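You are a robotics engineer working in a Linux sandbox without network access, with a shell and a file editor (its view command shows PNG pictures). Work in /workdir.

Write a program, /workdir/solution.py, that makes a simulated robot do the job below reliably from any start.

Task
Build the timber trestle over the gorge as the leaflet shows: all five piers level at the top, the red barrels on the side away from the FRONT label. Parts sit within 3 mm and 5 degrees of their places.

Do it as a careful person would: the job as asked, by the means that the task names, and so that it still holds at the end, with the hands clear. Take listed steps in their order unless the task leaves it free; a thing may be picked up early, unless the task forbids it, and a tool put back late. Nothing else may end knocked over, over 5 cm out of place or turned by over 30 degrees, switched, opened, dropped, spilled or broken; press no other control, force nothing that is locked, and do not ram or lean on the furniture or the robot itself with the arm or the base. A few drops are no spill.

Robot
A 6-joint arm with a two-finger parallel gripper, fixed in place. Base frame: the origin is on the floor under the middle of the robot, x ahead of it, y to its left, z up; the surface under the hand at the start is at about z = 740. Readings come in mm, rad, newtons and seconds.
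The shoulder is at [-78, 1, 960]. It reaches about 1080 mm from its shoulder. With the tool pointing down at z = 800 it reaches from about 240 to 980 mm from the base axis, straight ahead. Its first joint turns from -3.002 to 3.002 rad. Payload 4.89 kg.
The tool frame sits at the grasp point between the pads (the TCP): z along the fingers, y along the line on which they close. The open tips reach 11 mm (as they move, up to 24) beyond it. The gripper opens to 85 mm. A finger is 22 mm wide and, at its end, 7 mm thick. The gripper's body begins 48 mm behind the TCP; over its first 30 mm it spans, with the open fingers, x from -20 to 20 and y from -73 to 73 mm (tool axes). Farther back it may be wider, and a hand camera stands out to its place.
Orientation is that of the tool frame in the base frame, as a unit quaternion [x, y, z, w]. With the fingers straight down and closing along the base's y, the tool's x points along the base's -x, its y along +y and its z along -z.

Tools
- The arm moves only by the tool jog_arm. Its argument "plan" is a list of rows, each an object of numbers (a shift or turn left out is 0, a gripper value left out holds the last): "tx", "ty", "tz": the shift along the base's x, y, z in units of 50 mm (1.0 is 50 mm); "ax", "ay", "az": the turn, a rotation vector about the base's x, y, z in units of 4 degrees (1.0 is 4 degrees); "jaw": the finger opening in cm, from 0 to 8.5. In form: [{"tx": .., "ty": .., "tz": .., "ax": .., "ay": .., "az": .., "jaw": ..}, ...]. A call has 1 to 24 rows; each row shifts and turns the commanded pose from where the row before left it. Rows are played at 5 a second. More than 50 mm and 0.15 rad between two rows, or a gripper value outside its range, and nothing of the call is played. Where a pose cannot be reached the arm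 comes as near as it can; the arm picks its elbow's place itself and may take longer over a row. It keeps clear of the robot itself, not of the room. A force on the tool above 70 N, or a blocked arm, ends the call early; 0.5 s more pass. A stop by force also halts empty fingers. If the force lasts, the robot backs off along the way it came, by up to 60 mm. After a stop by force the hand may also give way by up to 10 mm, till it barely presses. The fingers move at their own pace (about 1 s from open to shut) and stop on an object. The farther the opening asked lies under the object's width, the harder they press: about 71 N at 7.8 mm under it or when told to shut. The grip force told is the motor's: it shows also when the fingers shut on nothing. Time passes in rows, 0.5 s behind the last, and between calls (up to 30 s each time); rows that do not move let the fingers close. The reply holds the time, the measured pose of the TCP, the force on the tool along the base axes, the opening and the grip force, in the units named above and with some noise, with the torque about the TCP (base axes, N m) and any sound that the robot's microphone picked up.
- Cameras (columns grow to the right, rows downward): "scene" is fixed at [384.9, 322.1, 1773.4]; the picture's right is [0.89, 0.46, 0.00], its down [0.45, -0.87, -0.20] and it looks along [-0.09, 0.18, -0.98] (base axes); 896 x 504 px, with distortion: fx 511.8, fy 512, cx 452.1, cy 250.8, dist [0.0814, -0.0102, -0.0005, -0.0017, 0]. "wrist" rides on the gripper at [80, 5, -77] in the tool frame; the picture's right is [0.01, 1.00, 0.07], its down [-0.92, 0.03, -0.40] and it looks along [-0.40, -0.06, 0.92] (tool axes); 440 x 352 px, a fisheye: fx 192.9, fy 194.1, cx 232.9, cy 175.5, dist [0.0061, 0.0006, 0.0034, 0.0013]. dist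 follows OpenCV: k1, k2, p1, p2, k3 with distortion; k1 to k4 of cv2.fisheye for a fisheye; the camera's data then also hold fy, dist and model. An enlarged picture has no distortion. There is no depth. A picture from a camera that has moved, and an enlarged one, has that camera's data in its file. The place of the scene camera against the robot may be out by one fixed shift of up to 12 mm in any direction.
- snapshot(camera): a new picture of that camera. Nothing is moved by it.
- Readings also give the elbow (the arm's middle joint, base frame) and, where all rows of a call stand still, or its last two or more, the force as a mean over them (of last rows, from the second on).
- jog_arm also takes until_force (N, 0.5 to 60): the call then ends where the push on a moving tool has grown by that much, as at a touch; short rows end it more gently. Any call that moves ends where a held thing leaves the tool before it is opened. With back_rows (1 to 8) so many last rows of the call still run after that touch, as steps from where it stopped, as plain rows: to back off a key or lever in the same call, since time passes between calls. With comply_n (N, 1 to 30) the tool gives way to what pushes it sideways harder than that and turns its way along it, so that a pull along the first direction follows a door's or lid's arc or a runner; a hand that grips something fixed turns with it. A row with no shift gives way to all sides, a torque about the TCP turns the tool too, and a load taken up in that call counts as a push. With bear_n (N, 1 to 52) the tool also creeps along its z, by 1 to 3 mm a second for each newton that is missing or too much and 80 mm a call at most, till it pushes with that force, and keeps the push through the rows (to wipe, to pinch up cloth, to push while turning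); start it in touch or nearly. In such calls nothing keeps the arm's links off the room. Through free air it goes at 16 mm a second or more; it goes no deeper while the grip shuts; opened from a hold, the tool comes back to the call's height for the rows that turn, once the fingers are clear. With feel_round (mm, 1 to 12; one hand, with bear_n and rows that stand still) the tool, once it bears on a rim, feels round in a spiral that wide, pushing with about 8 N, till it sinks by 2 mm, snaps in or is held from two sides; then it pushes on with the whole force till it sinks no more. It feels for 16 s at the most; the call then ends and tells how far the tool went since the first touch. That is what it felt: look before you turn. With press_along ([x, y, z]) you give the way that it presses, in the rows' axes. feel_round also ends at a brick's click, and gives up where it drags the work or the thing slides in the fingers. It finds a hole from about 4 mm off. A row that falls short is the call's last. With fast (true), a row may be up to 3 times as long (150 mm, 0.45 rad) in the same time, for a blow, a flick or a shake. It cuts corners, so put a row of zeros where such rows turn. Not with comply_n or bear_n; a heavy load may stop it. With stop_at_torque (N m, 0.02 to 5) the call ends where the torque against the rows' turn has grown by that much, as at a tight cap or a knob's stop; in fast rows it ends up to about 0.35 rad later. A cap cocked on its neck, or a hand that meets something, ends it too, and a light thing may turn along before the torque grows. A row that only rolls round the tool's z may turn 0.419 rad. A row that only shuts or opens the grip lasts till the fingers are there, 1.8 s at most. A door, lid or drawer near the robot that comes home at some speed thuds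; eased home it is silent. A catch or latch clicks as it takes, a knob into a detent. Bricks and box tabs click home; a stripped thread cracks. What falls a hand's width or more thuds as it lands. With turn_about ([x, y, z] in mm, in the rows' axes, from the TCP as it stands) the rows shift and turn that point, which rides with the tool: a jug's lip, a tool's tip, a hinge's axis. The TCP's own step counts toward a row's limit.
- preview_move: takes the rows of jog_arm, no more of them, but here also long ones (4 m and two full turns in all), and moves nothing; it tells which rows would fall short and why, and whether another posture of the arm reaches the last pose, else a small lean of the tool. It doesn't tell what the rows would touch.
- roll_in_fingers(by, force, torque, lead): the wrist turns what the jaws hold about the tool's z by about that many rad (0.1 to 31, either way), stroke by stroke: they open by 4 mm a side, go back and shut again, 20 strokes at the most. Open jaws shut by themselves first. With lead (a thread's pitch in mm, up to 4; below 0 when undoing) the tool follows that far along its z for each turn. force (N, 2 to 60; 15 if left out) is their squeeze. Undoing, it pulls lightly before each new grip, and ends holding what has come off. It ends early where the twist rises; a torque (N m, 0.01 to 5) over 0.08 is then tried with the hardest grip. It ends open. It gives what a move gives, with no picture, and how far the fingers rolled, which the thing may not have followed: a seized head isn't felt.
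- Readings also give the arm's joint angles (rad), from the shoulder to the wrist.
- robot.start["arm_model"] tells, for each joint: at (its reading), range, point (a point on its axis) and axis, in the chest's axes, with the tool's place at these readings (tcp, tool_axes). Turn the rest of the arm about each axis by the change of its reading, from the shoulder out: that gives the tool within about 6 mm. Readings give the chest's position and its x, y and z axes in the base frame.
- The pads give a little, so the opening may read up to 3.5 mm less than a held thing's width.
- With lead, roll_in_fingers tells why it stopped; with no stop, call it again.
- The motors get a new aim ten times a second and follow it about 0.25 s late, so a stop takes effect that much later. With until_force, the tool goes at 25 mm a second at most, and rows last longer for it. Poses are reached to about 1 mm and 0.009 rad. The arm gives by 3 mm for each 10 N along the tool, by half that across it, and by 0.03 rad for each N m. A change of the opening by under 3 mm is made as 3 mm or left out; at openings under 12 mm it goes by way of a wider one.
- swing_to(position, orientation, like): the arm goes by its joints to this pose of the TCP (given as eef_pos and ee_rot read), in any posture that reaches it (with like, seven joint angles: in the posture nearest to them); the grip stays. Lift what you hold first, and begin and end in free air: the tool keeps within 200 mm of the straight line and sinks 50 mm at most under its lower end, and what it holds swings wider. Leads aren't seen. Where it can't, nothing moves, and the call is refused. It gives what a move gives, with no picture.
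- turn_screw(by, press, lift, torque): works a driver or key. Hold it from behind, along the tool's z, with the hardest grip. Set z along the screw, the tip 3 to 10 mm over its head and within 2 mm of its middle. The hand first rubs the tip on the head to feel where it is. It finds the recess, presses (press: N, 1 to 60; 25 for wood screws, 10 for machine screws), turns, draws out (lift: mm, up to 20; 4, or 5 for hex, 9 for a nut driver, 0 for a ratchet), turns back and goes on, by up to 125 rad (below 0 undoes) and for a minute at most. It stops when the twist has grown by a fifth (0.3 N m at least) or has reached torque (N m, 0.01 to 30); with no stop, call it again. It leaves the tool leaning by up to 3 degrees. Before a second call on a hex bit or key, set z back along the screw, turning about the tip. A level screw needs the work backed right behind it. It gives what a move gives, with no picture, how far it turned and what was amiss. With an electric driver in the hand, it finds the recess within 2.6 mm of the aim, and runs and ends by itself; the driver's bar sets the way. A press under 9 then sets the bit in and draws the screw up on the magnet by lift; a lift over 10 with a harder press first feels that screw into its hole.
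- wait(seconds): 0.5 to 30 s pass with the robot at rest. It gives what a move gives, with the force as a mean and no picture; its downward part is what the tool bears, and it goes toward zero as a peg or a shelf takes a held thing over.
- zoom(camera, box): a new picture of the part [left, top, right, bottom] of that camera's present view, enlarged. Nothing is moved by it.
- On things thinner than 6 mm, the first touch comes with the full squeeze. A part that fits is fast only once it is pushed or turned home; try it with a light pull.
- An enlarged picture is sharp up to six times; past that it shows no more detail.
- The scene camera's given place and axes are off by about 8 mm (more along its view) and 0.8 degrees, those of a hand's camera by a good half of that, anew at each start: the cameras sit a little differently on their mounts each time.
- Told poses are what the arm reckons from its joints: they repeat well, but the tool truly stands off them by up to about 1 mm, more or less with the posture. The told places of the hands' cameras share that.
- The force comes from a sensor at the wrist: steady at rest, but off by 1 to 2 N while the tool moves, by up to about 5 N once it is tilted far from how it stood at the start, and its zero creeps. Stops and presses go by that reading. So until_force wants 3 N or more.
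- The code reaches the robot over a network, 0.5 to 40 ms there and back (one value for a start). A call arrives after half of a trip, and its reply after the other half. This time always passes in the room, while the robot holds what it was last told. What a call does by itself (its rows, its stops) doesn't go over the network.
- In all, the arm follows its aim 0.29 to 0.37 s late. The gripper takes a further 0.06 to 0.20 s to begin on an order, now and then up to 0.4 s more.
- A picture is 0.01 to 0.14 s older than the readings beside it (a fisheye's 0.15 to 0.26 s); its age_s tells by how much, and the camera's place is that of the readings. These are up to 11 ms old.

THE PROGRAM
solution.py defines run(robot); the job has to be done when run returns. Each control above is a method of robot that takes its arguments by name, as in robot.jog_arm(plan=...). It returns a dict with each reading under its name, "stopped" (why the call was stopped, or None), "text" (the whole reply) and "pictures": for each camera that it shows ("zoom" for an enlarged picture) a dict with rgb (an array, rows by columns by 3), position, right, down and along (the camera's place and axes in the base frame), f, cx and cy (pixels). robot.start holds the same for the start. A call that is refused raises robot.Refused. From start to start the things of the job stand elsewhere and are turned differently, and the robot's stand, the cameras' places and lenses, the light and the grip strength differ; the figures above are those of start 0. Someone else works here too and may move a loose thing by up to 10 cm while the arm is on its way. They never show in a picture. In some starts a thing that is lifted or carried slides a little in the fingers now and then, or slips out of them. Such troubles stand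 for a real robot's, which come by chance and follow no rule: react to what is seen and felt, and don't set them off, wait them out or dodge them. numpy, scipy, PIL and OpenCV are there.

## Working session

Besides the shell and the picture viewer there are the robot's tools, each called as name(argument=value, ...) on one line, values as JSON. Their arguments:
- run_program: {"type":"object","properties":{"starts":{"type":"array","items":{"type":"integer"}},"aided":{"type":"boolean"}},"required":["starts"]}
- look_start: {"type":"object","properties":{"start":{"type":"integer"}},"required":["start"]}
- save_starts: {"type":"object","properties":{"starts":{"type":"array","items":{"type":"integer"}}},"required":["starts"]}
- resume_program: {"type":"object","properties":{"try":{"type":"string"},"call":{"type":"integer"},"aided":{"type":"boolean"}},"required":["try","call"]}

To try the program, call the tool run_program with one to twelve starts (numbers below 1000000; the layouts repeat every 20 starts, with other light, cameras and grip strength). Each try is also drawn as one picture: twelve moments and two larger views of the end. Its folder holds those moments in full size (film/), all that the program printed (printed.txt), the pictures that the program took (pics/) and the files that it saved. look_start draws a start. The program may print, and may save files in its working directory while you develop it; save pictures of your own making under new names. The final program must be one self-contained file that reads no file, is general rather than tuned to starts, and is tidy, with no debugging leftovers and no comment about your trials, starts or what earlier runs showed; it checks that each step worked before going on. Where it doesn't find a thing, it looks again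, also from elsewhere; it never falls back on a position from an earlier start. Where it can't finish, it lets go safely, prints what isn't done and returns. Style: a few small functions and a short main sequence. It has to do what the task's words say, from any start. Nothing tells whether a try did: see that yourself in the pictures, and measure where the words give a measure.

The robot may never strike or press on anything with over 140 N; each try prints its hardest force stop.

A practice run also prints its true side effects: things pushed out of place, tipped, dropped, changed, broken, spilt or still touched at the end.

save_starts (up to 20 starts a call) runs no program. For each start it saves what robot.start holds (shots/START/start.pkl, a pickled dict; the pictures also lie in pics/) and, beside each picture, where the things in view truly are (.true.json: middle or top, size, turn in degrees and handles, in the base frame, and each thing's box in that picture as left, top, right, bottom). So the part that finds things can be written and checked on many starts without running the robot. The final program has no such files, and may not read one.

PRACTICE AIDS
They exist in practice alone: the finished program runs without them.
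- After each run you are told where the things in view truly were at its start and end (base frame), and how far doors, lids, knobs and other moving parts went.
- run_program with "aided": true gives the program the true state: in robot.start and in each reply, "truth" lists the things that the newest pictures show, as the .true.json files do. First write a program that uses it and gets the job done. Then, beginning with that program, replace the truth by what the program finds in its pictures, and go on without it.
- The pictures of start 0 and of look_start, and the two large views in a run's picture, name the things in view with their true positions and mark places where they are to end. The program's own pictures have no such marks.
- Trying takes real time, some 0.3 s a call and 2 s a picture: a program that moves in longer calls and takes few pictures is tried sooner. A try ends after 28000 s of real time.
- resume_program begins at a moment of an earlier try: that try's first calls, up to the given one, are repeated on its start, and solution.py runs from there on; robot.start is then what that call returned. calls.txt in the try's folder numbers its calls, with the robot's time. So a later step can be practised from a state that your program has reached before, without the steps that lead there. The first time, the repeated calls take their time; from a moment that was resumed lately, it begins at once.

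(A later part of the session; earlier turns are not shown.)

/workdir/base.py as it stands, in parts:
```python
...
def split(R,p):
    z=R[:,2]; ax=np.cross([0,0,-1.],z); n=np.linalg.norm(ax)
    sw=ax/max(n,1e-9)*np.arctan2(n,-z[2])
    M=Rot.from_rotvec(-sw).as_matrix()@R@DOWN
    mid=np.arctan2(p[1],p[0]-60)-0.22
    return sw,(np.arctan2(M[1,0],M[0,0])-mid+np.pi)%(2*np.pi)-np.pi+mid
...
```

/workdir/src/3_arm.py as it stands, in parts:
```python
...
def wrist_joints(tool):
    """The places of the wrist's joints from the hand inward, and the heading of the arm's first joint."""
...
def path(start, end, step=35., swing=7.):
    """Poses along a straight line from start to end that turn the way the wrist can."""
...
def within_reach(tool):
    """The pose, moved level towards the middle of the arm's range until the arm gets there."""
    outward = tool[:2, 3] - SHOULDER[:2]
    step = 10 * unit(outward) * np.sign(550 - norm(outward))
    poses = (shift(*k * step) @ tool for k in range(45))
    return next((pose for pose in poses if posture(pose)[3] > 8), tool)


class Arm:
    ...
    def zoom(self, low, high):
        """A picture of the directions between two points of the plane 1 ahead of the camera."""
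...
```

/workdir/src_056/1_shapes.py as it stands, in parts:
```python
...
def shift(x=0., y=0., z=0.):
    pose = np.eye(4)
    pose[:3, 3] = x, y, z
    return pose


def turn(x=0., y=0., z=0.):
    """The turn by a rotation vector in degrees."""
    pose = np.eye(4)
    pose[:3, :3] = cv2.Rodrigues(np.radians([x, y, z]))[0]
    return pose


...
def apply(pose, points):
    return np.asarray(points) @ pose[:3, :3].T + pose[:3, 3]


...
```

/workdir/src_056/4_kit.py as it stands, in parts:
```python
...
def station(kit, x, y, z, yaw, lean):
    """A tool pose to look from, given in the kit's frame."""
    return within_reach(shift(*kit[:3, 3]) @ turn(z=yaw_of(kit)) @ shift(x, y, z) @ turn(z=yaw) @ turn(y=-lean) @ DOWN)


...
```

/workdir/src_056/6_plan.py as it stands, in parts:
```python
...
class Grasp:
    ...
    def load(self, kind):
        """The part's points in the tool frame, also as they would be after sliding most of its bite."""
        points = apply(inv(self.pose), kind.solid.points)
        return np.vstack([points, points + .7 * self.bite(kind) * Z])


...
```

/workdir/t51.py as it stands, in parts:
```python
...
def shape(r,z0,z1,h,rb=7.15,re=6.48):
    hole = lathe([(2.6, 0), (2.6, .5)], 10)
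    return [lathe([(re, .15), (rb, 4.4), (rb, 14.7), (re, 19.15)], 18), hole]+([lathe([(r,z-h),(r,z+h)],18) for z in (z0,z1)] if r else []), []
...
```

resume_program(try="057_start170", call=105)

```text
start 170: the program ran to its end; ended at 260 s after 32 calls; force stops 0; side effects: the hand isn't clear of trestle pier3; picture: runs/058_start170/film.png
truly, at the start (base frame, mm): shortest timber pier middle [458.0, 789.0, 773.0], turned -174.0 degrees; medium timber pier middle [-136.0, 732.0, 787.0], turned 6.0 degrees; tallest timber pier middle [-77.0, 732.0, 796.0], turned -174.0 degrees; tall timber pier middle [399.0, 789.0, 793.0], turned 6.0 degrees; short timber pier middle [-193.0, 719.0, 779.0], turned -174.0 degrees; stone abutment middle [-45.0, 601.0, 775.0], turned -76.0 degrees; long stringer middle [164.0, 655.0, 757.0], turned 6.0 degrees; track deck middle [-187.0, 567.0, 758.0], turned 96.0 degrees; red water barrel middle [-130.0, 563.0, 760.0], turned -152.0 degrees; stone abutment middle [565.0, 638.0, 775.0], turned -88.0 degrees; long stringer middle [203.0, 601.0, 757.0], turned -6.0 degrees; track deck middle [478.0, 688.0, 758.0], turned -156.0 degrees; red water barrel middle [475.0, 606.0, 760.0], turned -51.0 degrees; plaster gorge middle [162.0, 757.0, 787.0], turned 6.0 degrees; trestle kit board middle [168.0, 699.0, 751.0], turned 6.0 degrees
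truly, at the end (base frame, mm): shortest timber pier middle [458.0, 789.0, 773.0], turned -174.0 degrees; medium timber pier middle [-136.0, 732.0, 787.0], turned 6.0 degrees; tallest timber pier middle [162.0, 758.0, 806.0], turned -174.0 degrees; tall timber pier middle [399.0, 789.0, 793.0], turned 6.0 degrees; short timber pier middle [-193.0, 719.0, 779.0], turned -174.0 degrees; stone abutment middle [-45.0, 601.0, 775.0], turned -76.0 degrees; long stringer middle [164.0, 655.0, 757.0], turned 6.0 degrees; track deck middle [-187.0, 567.0, 758.0], turned 96.0 degrees; red water barrel middle [-130.0, 563.0, 760.0], turned -152.0 degrees; stone abutment middle [565.0, 638.0, 775.0], turned -88.0 degrees; long stringer middle [203.0, 601.0, 757.0], turned -6.0 degrees; track deck middle [478.0, 688.0, 758.0], turned -156.0 degrees; red water barrel middle [475.0, 606.0, 760.0], turned -51.0 degrees; plaster gorge middle [162.0, 757.0, 787.0], turned 6.0 degrees; trestle kit board middle [168.0, 699.0, 751.0], turned 6.0 degrees; trestle leaflet middle [200.0, 999.0, 875.0], turned 7.0 degrees
7.6 3.5
1.3:7.6/3 time_s: 154.9
eef_pos: [399.7, 783.3, 839.1]
ee_rot: [0.743, -0.67, 0.001, 0.003]
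force: [0.1, -0.5, 0.3]
mean force: [-0.13, -0.26, 0.19]
ft_torque: [0.04, 0.01, 0.01]
gripper_width: 7.6
finger_force: 3.4
joint angles: [1.004, 1.031, 0.0, 0.785, 1.812, 1.573, -0.67]
elbow: [250.1, 311.9, 1178.1]
joints allow a turn about the tool's z of: [3.665, -2.269]
chest position: [0.0, -0.0, 959.9]
chest axes: [[1.0, 0.0, 0.0], [0.0, 1.0, 0.0], [0.0, 0.0, 1.0]]
0.0:7.6/4 0.0:7.6/4 
14.0:14.5/0 5.0:7.6/5 0.0:7.6/5 
14.0:14.5/0 5.0:7.6/5 0.0:7.6/5 
14.0:14.5/0 0.0:7.6/20 
14.0:14.1/0 0.0:7.6/20 
14.0:14.1/0 1.3:7.6/20 
14.0:14.1/0 1.3:7.6/20 
14.0:14.1/0 3.0:7.6/10 
14.0:14.1/0 5.0:7.6/6 1.3:7.6/6 
14.0:14.5/0 6.5:7.6/1 1.3:7.6/20 
14.0:14.1/0 6.5:7.6/2 0.0:7.6/3 
14.0:14.5/0 4.0:7.6/8 0.0:7.6/8 14.0:14.5/0
```

```bash
cd /workdir && ls runs/056_start177/pics | tail -12; python3 - <<'E'
import glob,cv2,numpy as np
fs=sorted(glob.glob('runs/056_start177/pics/*.png'),key=lambda f:int(f.split('/')[-1].split('_')[0]))[-6:]
ims=[cv2.imread(f) for f in fs]; print([i.shape for i in ims])
def fit(i,w=480,h=400):
    s=min(w/i.shape[1],h/i.shape[0]); j=cv2.resize(i,None,fx=s,fy=s,interpolation=cv2.INTER_AREA); o=np.zeros((h,w,3),np.uint8); o[:j.shape[0],:j.shape[1]]=j[:h,:w]; return o
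cv2.imwrite('/tmp/a.png',np.vstack([np.hstack([fit(i) for i in ims[k:k+3]]) for k in (0,3)]))
E
```

```text
990_zoom.json
990_zoom.png
993_zoom.json
993_zoom.png
994_zoom.json
994_zoom.png
995_zoom.json
995_zoom.png
996_zoom.json
996_zoom.png
999_zoom.json
999_zoom.png
[(440, 440, 3), (440, 440, 3), (440, 440, 3), (440, 440, 3), (440, 440, 3), (440, 440, 3)]
```

View /tmp/a.png

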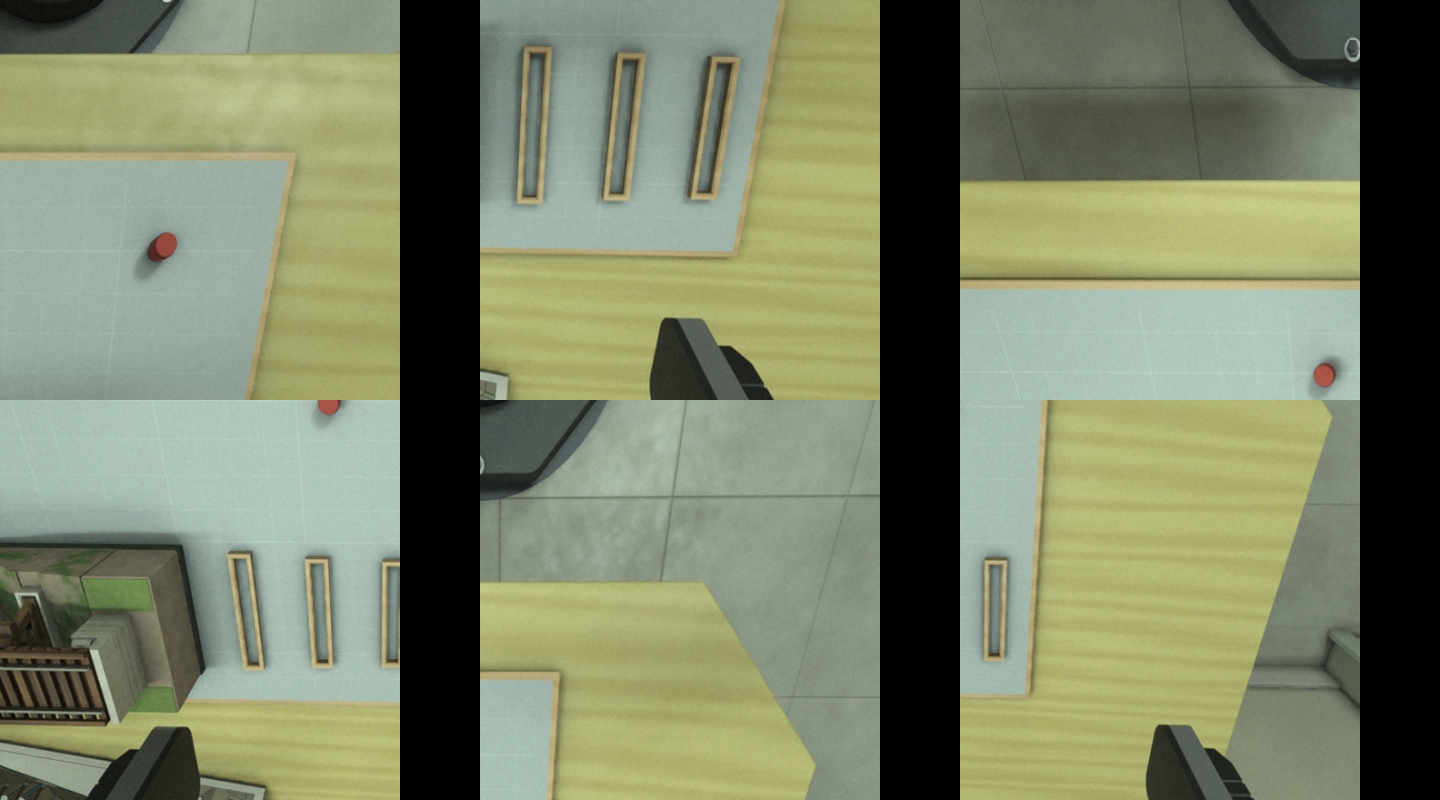

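```bash
cd /workdir && python3 - <<'E'
import glob,cv2,json,numpy as np
fs=sorted(glob.glob('runs/056_start177/pics/*zoom.json'),key=lambda f:int(f.split('/')[-1].split('_')[0]))
P=np.array([468,592,758.]); out=[]
for f in fs:
    n=int(f.split('/')[-1].split('_')[0]); j=json.load(open(f))
    d=P-np.array(j['position']); 
    if n>540 and np.linalg.norm(d)<230 and d@j['along']/np.linalg.norm(d)>.9: out.append(f[:-4]+'png')
print([o.split('/')[-1] for o in out])
ims=[cv2.imread(f) for f in out[-3:]]
cv2.imwrite('/tmp/a.png',np.hstack(ims))
E
awk '$2>690 && $2<740' runs/056_start177/calls.txt | grep -v zoom | tr '\n' ';'
```

```text
['671_zoom.png', '672_zoom.png', '674_zoom.png', '675_zoom.png', '732_zoom.png', '733_zoom.png', '735_zoom.png', '736_zoom.png', '771_zoom.png', '772_zoom.png', '774_zoom.png', '775_zoom.png', '812_zoom.png', '813_zoom.png', '815_zoom.png', '816_zoom.png', '851_zoom.png', '852_zoom.png', '854_zoom.png', '855_zoom.png', '898_zoom.png', '899_zoom.png', '902_zoom.png', '903_zoom.png', '949_zoom.png', '950_zoom.png', '953_zoom.png', '954_zoom.png', '999_zoom.png', '1000_zoom.png', '1003_zoom.png', '1004_zoom.png', '1050_zoom.png', '1051_zoom.png', '1054_zoom.png', '1055_zoom.png', '1101_zoom.png', '1102_zoom.png', '1105_zoom.png', '1106_zoom.png', '1151_zoom.png', '1152_zoom.png', '1155_zoom.png', '1156_zoom.png']
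552 691.7 s jog_arm;553 697.2 s jog_arm;554 698.4 s jog_arm;557 699.9 s jog_arm;560 701.7 s jog_arm;561 702.9 s jog_arm;562 704.0 s jog_arm;563 705.0 s jog_arm;564 707.0 s jog_arm;565 708.4 s jog_arm;566 709.6 s jog_arm;567 711.3 s jog_arm;568 716.8 s jog_arm;569 719.3 s jog_arm;570 720.7 s jog_arm;571 722.3 s jog_arm;572 723.7 s jog_arm;573 727.4 s jog_arm;578 729.5 s jog_arm;583 731.5 s jog_arm;588 733.6 s jog_arm;593 735.9 s jog_arm;598 738.1 s jog_arm;
```

View /tmp/a.png

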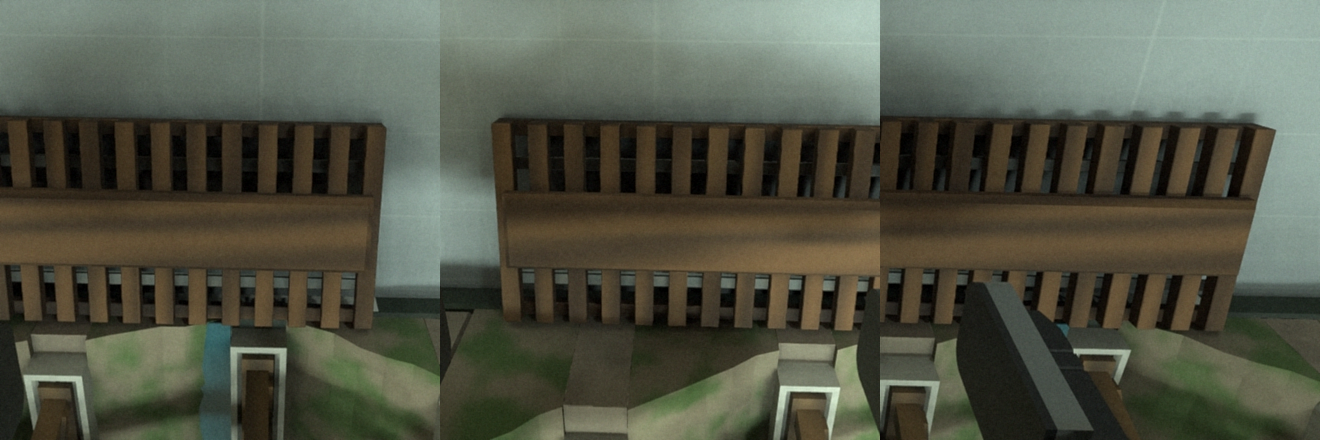

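```bash
cd /workdir && python3 - <<'E'
import glob,json,numpy as np
fs=sorted(glob.glob('runs/056_start178/pics/*zoom.json'),key=lambda f:int(f.split('/')[-1].split('_')[0]))
last=None; o=[]
for f in fs:
    n=int(f.split('/')[-1].split('_')[0]); p=np.round(json.load(open(f))['position']).astype(int).tolist()
    if p!=last and 370<n<500: o.append('%d%s'%(n,p))
    last=p
print(' '.join(o).replace(', ',','))
E
awk '$1>400 && $1<470' runs/056_start178/calls.txt | grep -v zoom | sed 's/ s jog_arm//' | tr '\n' ';'
```

```text
372[511,267,968] 386[487,285,1019] 388[564,228,999] 389[564,229,999] 393[543,226,930] 396[487,148,929] 399[258,306,933] 402[314,384,916] 417[361,465,994] 420[361,464,994] 430[627,356,1016] 433[571,280,1025] 436[343,439,1031] 440[399,516,1012] 446[518,482,970] 448[461,410,981] 451[238,575,920] 454[293,648,972] 481[672,16,1141] 486[606,198,1153] 491[413,204,1140] 496[347,387,1153]
404 500.8;405 502.4;407 503.9;410 507.2;413 508.9;415 511.1;416 512.3;417 513.4;418 514.4;419 516.4;420 518.3;421 519.5;422 521.2;423 526.7;424 530.1;425 531.4;426 532.8;427 533.8;428 534.9;429 538.1;430 539.0;431 540.2;432 541.9;433 543.5;434 546.2;435 547.9;436 548.8;437 550.7;438 553.3;443 555.5;448 557.7;453 559.9;458 562.0;463 564.2;468 567.1;469 572.7;
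```

View /workdir/runs/056_start178/film.png

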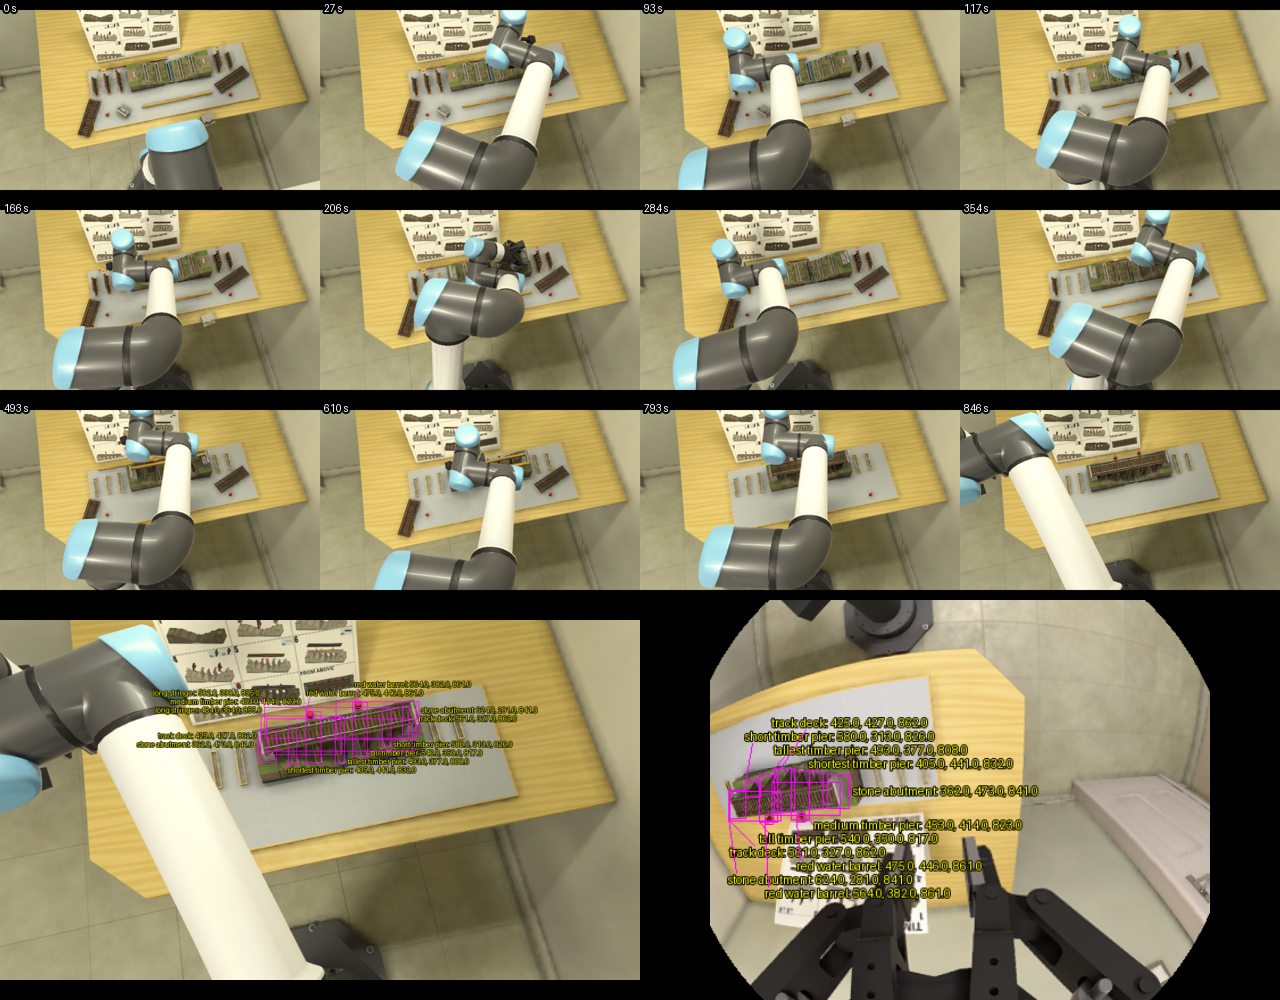

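```bash
cd /workdir && cat > solution.py <<'E'
def run(robot):
    print(robot.start['text'][:900])
    robot.snapshot(camera='wrist'); robot.snapshot(camera='scene')
E
```

```text
(no output)
```

resume_program(try="056_start178", call=434)

```text
start 178: the program ran to its end; ended at 546 s after 2 calls; force stops 0; side effects: none; picture: runs/059_start178/film.png
truly, at the start (base frame, mm): shortest timber pier middle [730.0, 203.0, 776.0], turned 144.0 degrees; medium timber pier middle [259.0, 557.0, 790.0], turned -36.0 degrees; tallest timber pier middle [302.0, 517.0, 799.0], turned 144.0 degrees; tall timber pier middle [687.0, 242.0, 796.0], turned -36.0 degrees; short timber pier middle [208.0, 585.0, 781.0], turned 144.0 degrees; stone abutment middle [208.0, 401.0, 778.0], turned -170.0 degrees; long stringer middle [410.0, 539.0, 760.0], turned 143.0 degrees; track deck middle [88.0, 499.0, 759.0], turned -152.0 degrees; red water barrel middle [150.0, 448.0, 763.0], turned -50.0 degrees; stone abutment middle [441.0, 92.0, 758.0], turned 38.0 degrees; long stringer middle [419.0, 258.0, 760.0], turned 144.0 degrees; track deck middle [667.0, 132.0, 761.0], turned -14.0 degrees; red water barrel middle [603.0, 90.0, 763.0], turned -79.0 degrees
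truly, at the end (base frame, mm): shortest timber pier middle [405.0, 441.0, 832.0], turned 144.0 degrees; medium timber pier middle [453.0, 414.0, 823.0], turned -36.0 degrees; tallest timber pier middle [493.0, 377.0, 808.0], turned 144.0 degrees; tall timber pier middle [540.0, 350.0, 817.0], turned -36.0 degrees; short timber pier middle [580.0, 313.0, 826.0], turned 144.0 degrees; stone abutment middle [362.0, 473.0, 841.0], turned 144.0 degrees; long stringer middle [681.0, 49.0, 760.0], turned -171.0 degrees; track deck middle [87.0, 499.0, 759.0], turned -152.0 degrees; red water barrel middle [150.0, 448.0, 763.0], turned -50.0 degrees; stone abutment middle [624.0, 281.0, 841.0], turned -36.0 degrees; long stringer middle [502.0, 390.0, 855.0], turned 144.0 degrees; track deck middle [667.0, 132.0, 761.0], turned -14.0 degrees
time_s: 546.2
eef_pos: [877.9, 30.7, 831.4]
ee_rot: [-0.076, 0.989, 0.128, -0.009]
force: [-0.3, 1.2, 0.1]
ft_torque: [-0.15, -0.04, -0.01]
gripper_width: 25.6
finger_force: 0.1
joint angles: [-0.199, 0.956, 0.0, 0.953, 1.82, 1.328, -0.365]
elbow: [402.0, -61.9, 1205.1]
joints allow a turn about the tool's z of: [3.316, -2.618]
the wrist leant on something, up to 59 N
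chest position: [-0.2, -0.2, 960.0]
chest axes: [[1.0, 0.0, 0.0002], [0.0, 1.0, 0.0], [-0.0002, 0.0, 1.0]]
stops so far: 1
stopped in row 10: the arm was blocked; the commanded pose is now the measured one
```

View /workdir/runs/059_start178/film.png

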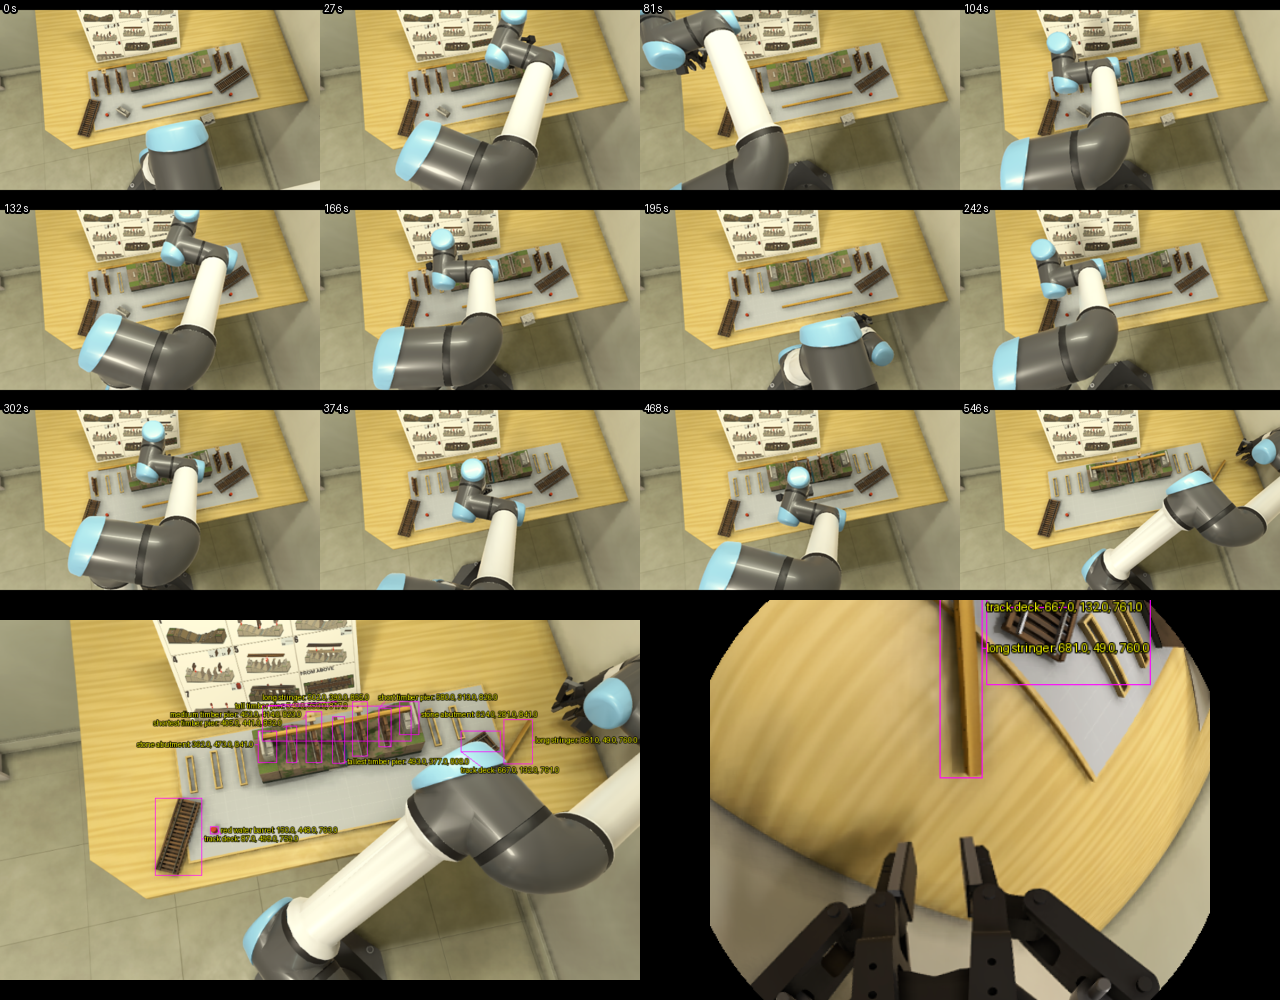

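```bash
cd /workdir && cat src/4_kit.py; ls shots | wc -l; ls shots/18 shots/18/pics; python3 -c "
import json,glob
for f in glob.glob('shots/18/pics/*true.json'):
    for t in json.load(open(f)): 
        if any(k in str(t.get('name')) for k in ('board','leaf','table','wall','door')): print(t)
"
```

```text
# ---------------------------------------------------------------- finding the kit

TABLE_Z = 740    # roughly; the true height is measured


def station(kit, x, y, z, yaw, lean):
    """A tool pose to look from, given in the kit's frame."""
    return within_reach(shift(*kit[:3, 3]) @ turn(z=yaw_of(kit)) @ shift(x, y, z) @ turn(z=yaw) @ turn(y=-lean) @ DOWN)


def search_gorge(views, frame, reach, yaws, cell):
    """The score, pose and scale of the gorge's best match in pictures taken from one place."""
    edges = EdgeMap([views], frame, -np.array(reach), reach, cell)
    return max(((*found, scale) for scale in (.89, .92, .95, .98, 1.01, 1.04)
                for found in edges.search(Solid(*gorge_shape(), scale, 6.), np.eye(4), yaws, 1)),
               key=lambda found: found[0], default=(0, frame, 1))


def spot_gorge(arm, aside):
    """The gorge's score and rough pose in the scene camera, with the arm swung aside by so many degrees."""
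    height, width = arm.robot.start['pictures']['scene']['rgb'].shape[:2]
    x, y, _ = arm.robot.start['eef_pos']
    ahead = turn(z=np.degrees(np.arctan2(y, x)))
    if aside:
        arm.go(shift(z=max(1080 - arm.aim[2, 3], 0)) @ arm.aim, within_reach(turn(z=aside) @ ahead @ shift(400, 0, 1080) @ DOWN))
    view = View(arm.call('zoom', camera='scene', box=[0, 0, width, height])['pictures']['zoom'])
    score, pose, _ = search_gorge([view], ahead @ shift(650, 0, TABLE_Z + 9) @ turn(z=-90), (750, 500), (-90, 90), 3.)
    return score, pose @ turn(z=180 * (pose[:2, 1] @ pose[:2, 3] < 0))


def measure_gorge(arm, rough):
    """The gorge's pose, scale and share of edges found. Seeing it from all sides also trims the hand camera."""
    gorge, points = Solid(*gorge_shape(), step=4.), grid(np.arange(-200, 201, 20), (-55, 55), (20, 66))
    arm.trim[:] = np.eye(4)
    arm.go(shift(z=max(1050 - arm.aim[2, 3], 0)) @ arm.aim, station(rough, 0, -10, 300, 90, 0))
    views = arm.look(apply(rough, points * (1.2, 1.5, 1)), span=.7)
    _, pose, scale = search_gorge(views, rough, (340, 200), (-10, 10), 2.)
    fits = [fit(gorge, pose @ turn(z=yaw) @ np.diag([scale] * 3 + [1]), views, (5, 5, 10, .6, .6, 2), (2, 1, .5))
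            for yaw in (0, 180)]
    pose, eye = max(fits, key=lambda result: result[1])[0], views[0].eye
    pose = shift(*pose[:3, 3]) @ turn(z=yaw_of(pose)) @ np.diag([scale] * 3 + [1])
    guesses = [shift(*eye) @ np.diag([size] * 3 + [1]) @ shift(*-eye) @ pose for size in np.arange(.92, 1.09, .015)]
    for place in ((-70, -70, 220, 55, 15), (-70, -10, 210, 5, 0), (-210, 0, 220, 90, -15), (0, -130, 170, 90, 28),
                  (210, -10, 220, 90, -5), (70, -20, 200, 178, 0)):
        arm.go(station(pose, *place))
        views += arm.look(apply(pose, points), margin=.03)
        fits = [fit(gorge, guess, views, (3, 3, 3, .01, .01, 1), (3, 2, 1.5)) for guess in guesses]
        pose, support = fit(gorge, max(fits, key=lambda result: result[1])[0], views,
                            (5, 5, 5, .005, .005, 1, 1, 3, 3, 3, .4, .4, .4), (4, 3, 2, 1.2, .7, .5))
        guesses = [pose]
    return shift(*pose[:3, 3]) @ turn(z=yaw_of(pose)), norm(pose[:3, 0]), support


def find_kit(arm):
    """The kit's pose and scale."""
    for aside, least in ((0, .46), (-30, .42), (30, .35), (-50, 0)):
        score, rough = spot_gorge(arm, aside)
        print('spot', aside, score)  #DEV
        if score > least:
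            pose, scale, support = measure_gorge(arm, rough)
            print('gorge support', support)  #DEV
            if support > .5:
                return pose, scale
    raise Trouble('the gorge was not found')


def survey(arm, kit, count):
    """Pictures of the board and the table around it, by station; each spot shows from two or more.
    Each survey, by its count, looks from other places."""
    stations, reach = [], 560 + 60 * (count > 0)
    for k, x in enumerate(np.linspace(400, -400, 6) + (0, 40, -40)[count % 3]):
        y = (-105, -10)[(k + count) % 2]
        arm.go(station(kit, x, y, 310, 90, -8 - y / 10))
        area = grid(np.linspace(max(x - 240, -reach), min(x + 240, reach), 13), np.linspace(260 - reach, 170, 13), (0,))
        stations.append(arm.look(apply(kit, area), span=.85, margin=.06))
    return stations
40
shots/18:
pics
start.pkl

shots/18/pics:
000_scene.json
000_scene.png
000_scene.true.json
000_wrist.json
000_wrist.png
000_wrist.true.jsonTraceback (most recent call last):
  File "<string>", line 5, in <module>
    if any(k in str(t.get('name')) for k in ('board','leaf','table','wall','door')): print(t)
       ~~~^^^^^^^^^^^^^^^^^^^^^^^^^^^^^^^^^^^^^^^^^^^^^^^^^^^^^^^^^^^^^^^^^^^^^^^^^
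  File "<string>", line 5, in <genexpr>
    if any(k in str(t.get('name')) for k in ('board','leaf','table','wall','door')): print(t)
                    ^^^^^
AttributeError: 'str' object has no attribute 'get'
```

```bash
cd /workdir && python3 - <<'E'
import json,cv2,numpy as np,glob
t=json.load(open('shots/18/pics/000_scene.true.json')); print(type(t), list(t)[:5], str(t)[:400])
j=json.load(open('shots/18/pics/000_scene.json')); print(list(j))
E
```

```text
<class 'dict'> ['time_s', 'things'] {'time_s': 0.0, 'things': [{'name': 'shortest timber pier', 'centre': [731.0, 202.0, 776.0], 'size': [9.0, 80.0, 43.0], 'yaw': 144.0, 'tilt': 0, 'foot_top_z': [754.0, 797.0], 'box': [585, 285, 616, 323]}, {'name': 'medium timber pier', 'centre': [259.0, 556.0, 790.0], 'size': [19.0, 101.0, 72.0], 'yaw': -36.0, 'tilt': 0, 'foot_top_z': [754.0, 826.0], 'box': [342, 100, 377, 153]}, {'name': 'tallest
['position', 'right', 'down', 'along', 'f', 'cx', 'cy', 'fy', 'dist', 'model', 'age_s']
```

```bash
cd /workdir && cat > wall.py <<'E'
import json,cv2,numpy as np,glob
tiles=[]
for s in range(20):
    T=json.load(open(f'shots/{s}/pics/000_scene.true.json'))['things']+json.load(open(f'shots/{s}/pics/000_wrist.true.json'))['things']
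    D={t['name']:t for t in T}; a,b=np.array(D['tallest timber pier']['centre']),np.array(D['shortest timber pier']['centre'])
    u=(b-a)[:2]; sc=np.linalg.norm(u)/550; u/=np.linalg.norm(u); o=a[:2]+245*sc*u; z=D['tallest timber pier']['foot_top_z'][0]-9
    j=json.load(open(f'shots/{s}/pics/000_scene.json')); im=cv2.imread(f'shots/{s}/pics/000_scene.png')
    R=np.array([j['right'],j['down'],j['along']]); K=np.array([[j['f'],0,j['cx']],[0,j['fy'],j['cy']],[0,0,1]])
    xs,ys=np.meshgrid(np.arange(-900,900,5.),np.arange(500,-600,-5.))
    def rect(z):
        P=np.stack([o[0]+xs*u[0]-ys*u[1],o[1]+xs*u[1]+ys*u[0],xs*0+z],-1).reshape(-1,3)
        px=cv2.projectPoints((P-j['position'])@R.T,np.zeros(3),np.zeros(3),K,np.array(j['dist']))[0].reshape(*xs.shape,2).astype(np.float32)
        return cv2.remap(im,px[...,0],px[...,1],cv2.INTER_LINEAR)
    t=rect(z); t[185:]=rect(0)[185:]
    for x in (-600,500,600,700): t[::3,(x+900)//5]=(0,0,255)
    cv2.putText(t,'%d %.0f'%(s,np.degrees(np.arctan2(u[1],u[0]))),(3,14),0,.5,(255,255,255)); tiles.append(t)
cv2.imwrite('/tmp/a.png',np.vstack([np.hstack(tiles[k:k+4]) for k in range(0,20,4)]))
E
python3 wall.py
```

```text
(no output)
```

View /tmp/a.png

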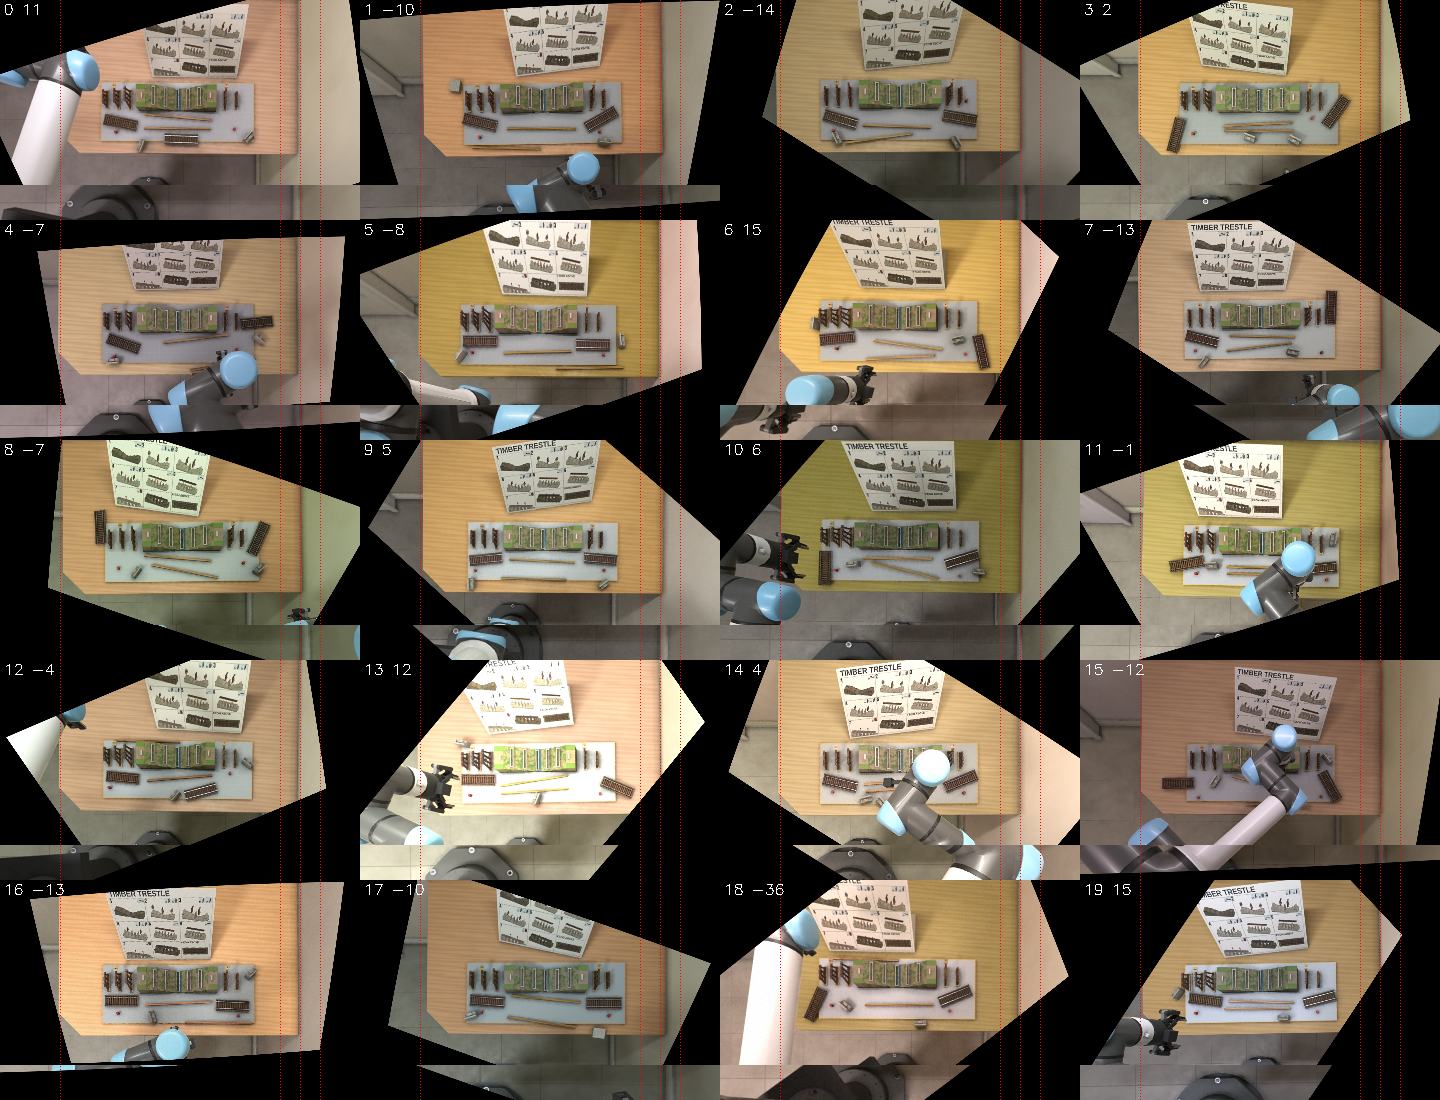

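```bash
cd /workdir && sed -i 's/^OPT = dict(.*)  #DEV/OPT = dict()  #DEV/' src/0_dev.py && ./build.sh && cat > /tmp/w.py <<'E'
import json,pickle,numpy as np,sys
sys.path.insert(0,'/workdir')
from solution import *
for s in range(20):
    T=json.load(open(f'shots/{s}/pics/000_scene.true.json'))['things']+json.load(open(f'shots/{s}/pics/000_wrist.true.json'))['things']
    D={t['name']:t for t in T}; a,b=np.array(D['tallest timber pier']['centre']),np.array(D['shortest timber pier']['centre'])
    u=(b-a)[:2]; sc=np.linalg.norm(u)/550; u/=np.linalg.norm(u); o=a[:2]+245*sc*u
    kit=shift(*o,750)@turn(z=np.degrees(np.arctan2(u[1],u[0])))
    st=pickle.load(open(f'shots/{s}/start.pkl','rb')); x,y,z=st['eef_pos']; ahead=turn(z=np.degrees(np.arctan2(y,x)))
    r=[]
    for aside in (-30,30,-50):
        t=within_reach(turn(z=aside)@ahead@shift(400,0,1080)@DOWN); r.append(round(apply(inv(kit),wrist_joints(t)[0])[:,0].max()))
    sv=max(apply(inv(kit),wrist_joints(station(kit,440,y,310,90,-8-y/10))[0])[:,0].max() for y in (-105,-10))
    print(s,apply(inv(kit),SHOULDER)[:2].round(),apply(inv(kit),st['eef_pos']).round(),r,round(sv))
E
python3 /tmp/w.py; cat ed.py; grep -l "blocked" runs/*/printed.txt | tr '\n' ' '
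```

```text
1768 solution.py
0 [-264. -630.] [-275.  -23.  332.] [-54, -389, 47] 408
1 [-167. -729.] [ 109. -417.  261.] [240, -35, 251] 419
2 [-186. -659.] [ 321. -570.  300.] [196, 110, 98] 440
3 [-202. -711.] [ 122. -401.  268.] [212, -49, 208] 411
4 [-239. -669.] [ 170. -276.  360.] [173, -91, 164] 409
5 [-239. -564.] [ 260. -517.  349.] [128, 80, 20] 440
6 [-251. -767.] [  -1. -326.  304.] [108, -166, 159] 353
7 [-291. -725.] [ 151. -359.  268.] [127, -126, 108] 349
8 [-164. -666.] [ 363. -457.  319.] [239, 70, 172] 440
9 [-179. -575.] [ 318. -517.  282.] [186, 132, 83] 440
10 [-181. -742.] [-217. -176.  345.] [20, -317, 119] 405
11 [-145. -666.] [ 146. -240.  298.] [234, -47, 275] 440
12 [-259. -576.] [-288.   44.  269.] [-54, -382, 51] 432
13 [-272. -655.] [-195. -201.  338.] [-6, -306, 99] 393
14 [-177. -667.] [   5. -195.  297.] [147, -142, 221] 440
15 [-271. -626.] [  61. -124.  281.] [112, -183, 150] 408
16 [-275. -598.] [  23. -330.  275.] [142, -115, 126] 415
17 [-247. -739.] [ 111. -450.  344.] [172, -75, 148] 366
18 [-126. -560.] [-223.  -29.  368.] [60, -260, 164] 440
19 [-161. -710.] [-196. -256.  308.] [40, -301, 136] 433
def sub(f,a,b):
    f='/workdir/src/'+f; s=open(f).read(); assert s.count(a)==1,(f,a,s.count(a)); open(f,'w').write(s.replace(a,b))
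def span(f,a,b,new):
    s=open('/workdir/src/'+f).read(); i=s.index(a); j=s.index(b,i) if b else len(s); open('/workdir/src/'+f,'w').write(s[:i]+new+s[j:])
runs/056_start178/printed.txt runs/059_start178/printed.txt 
```

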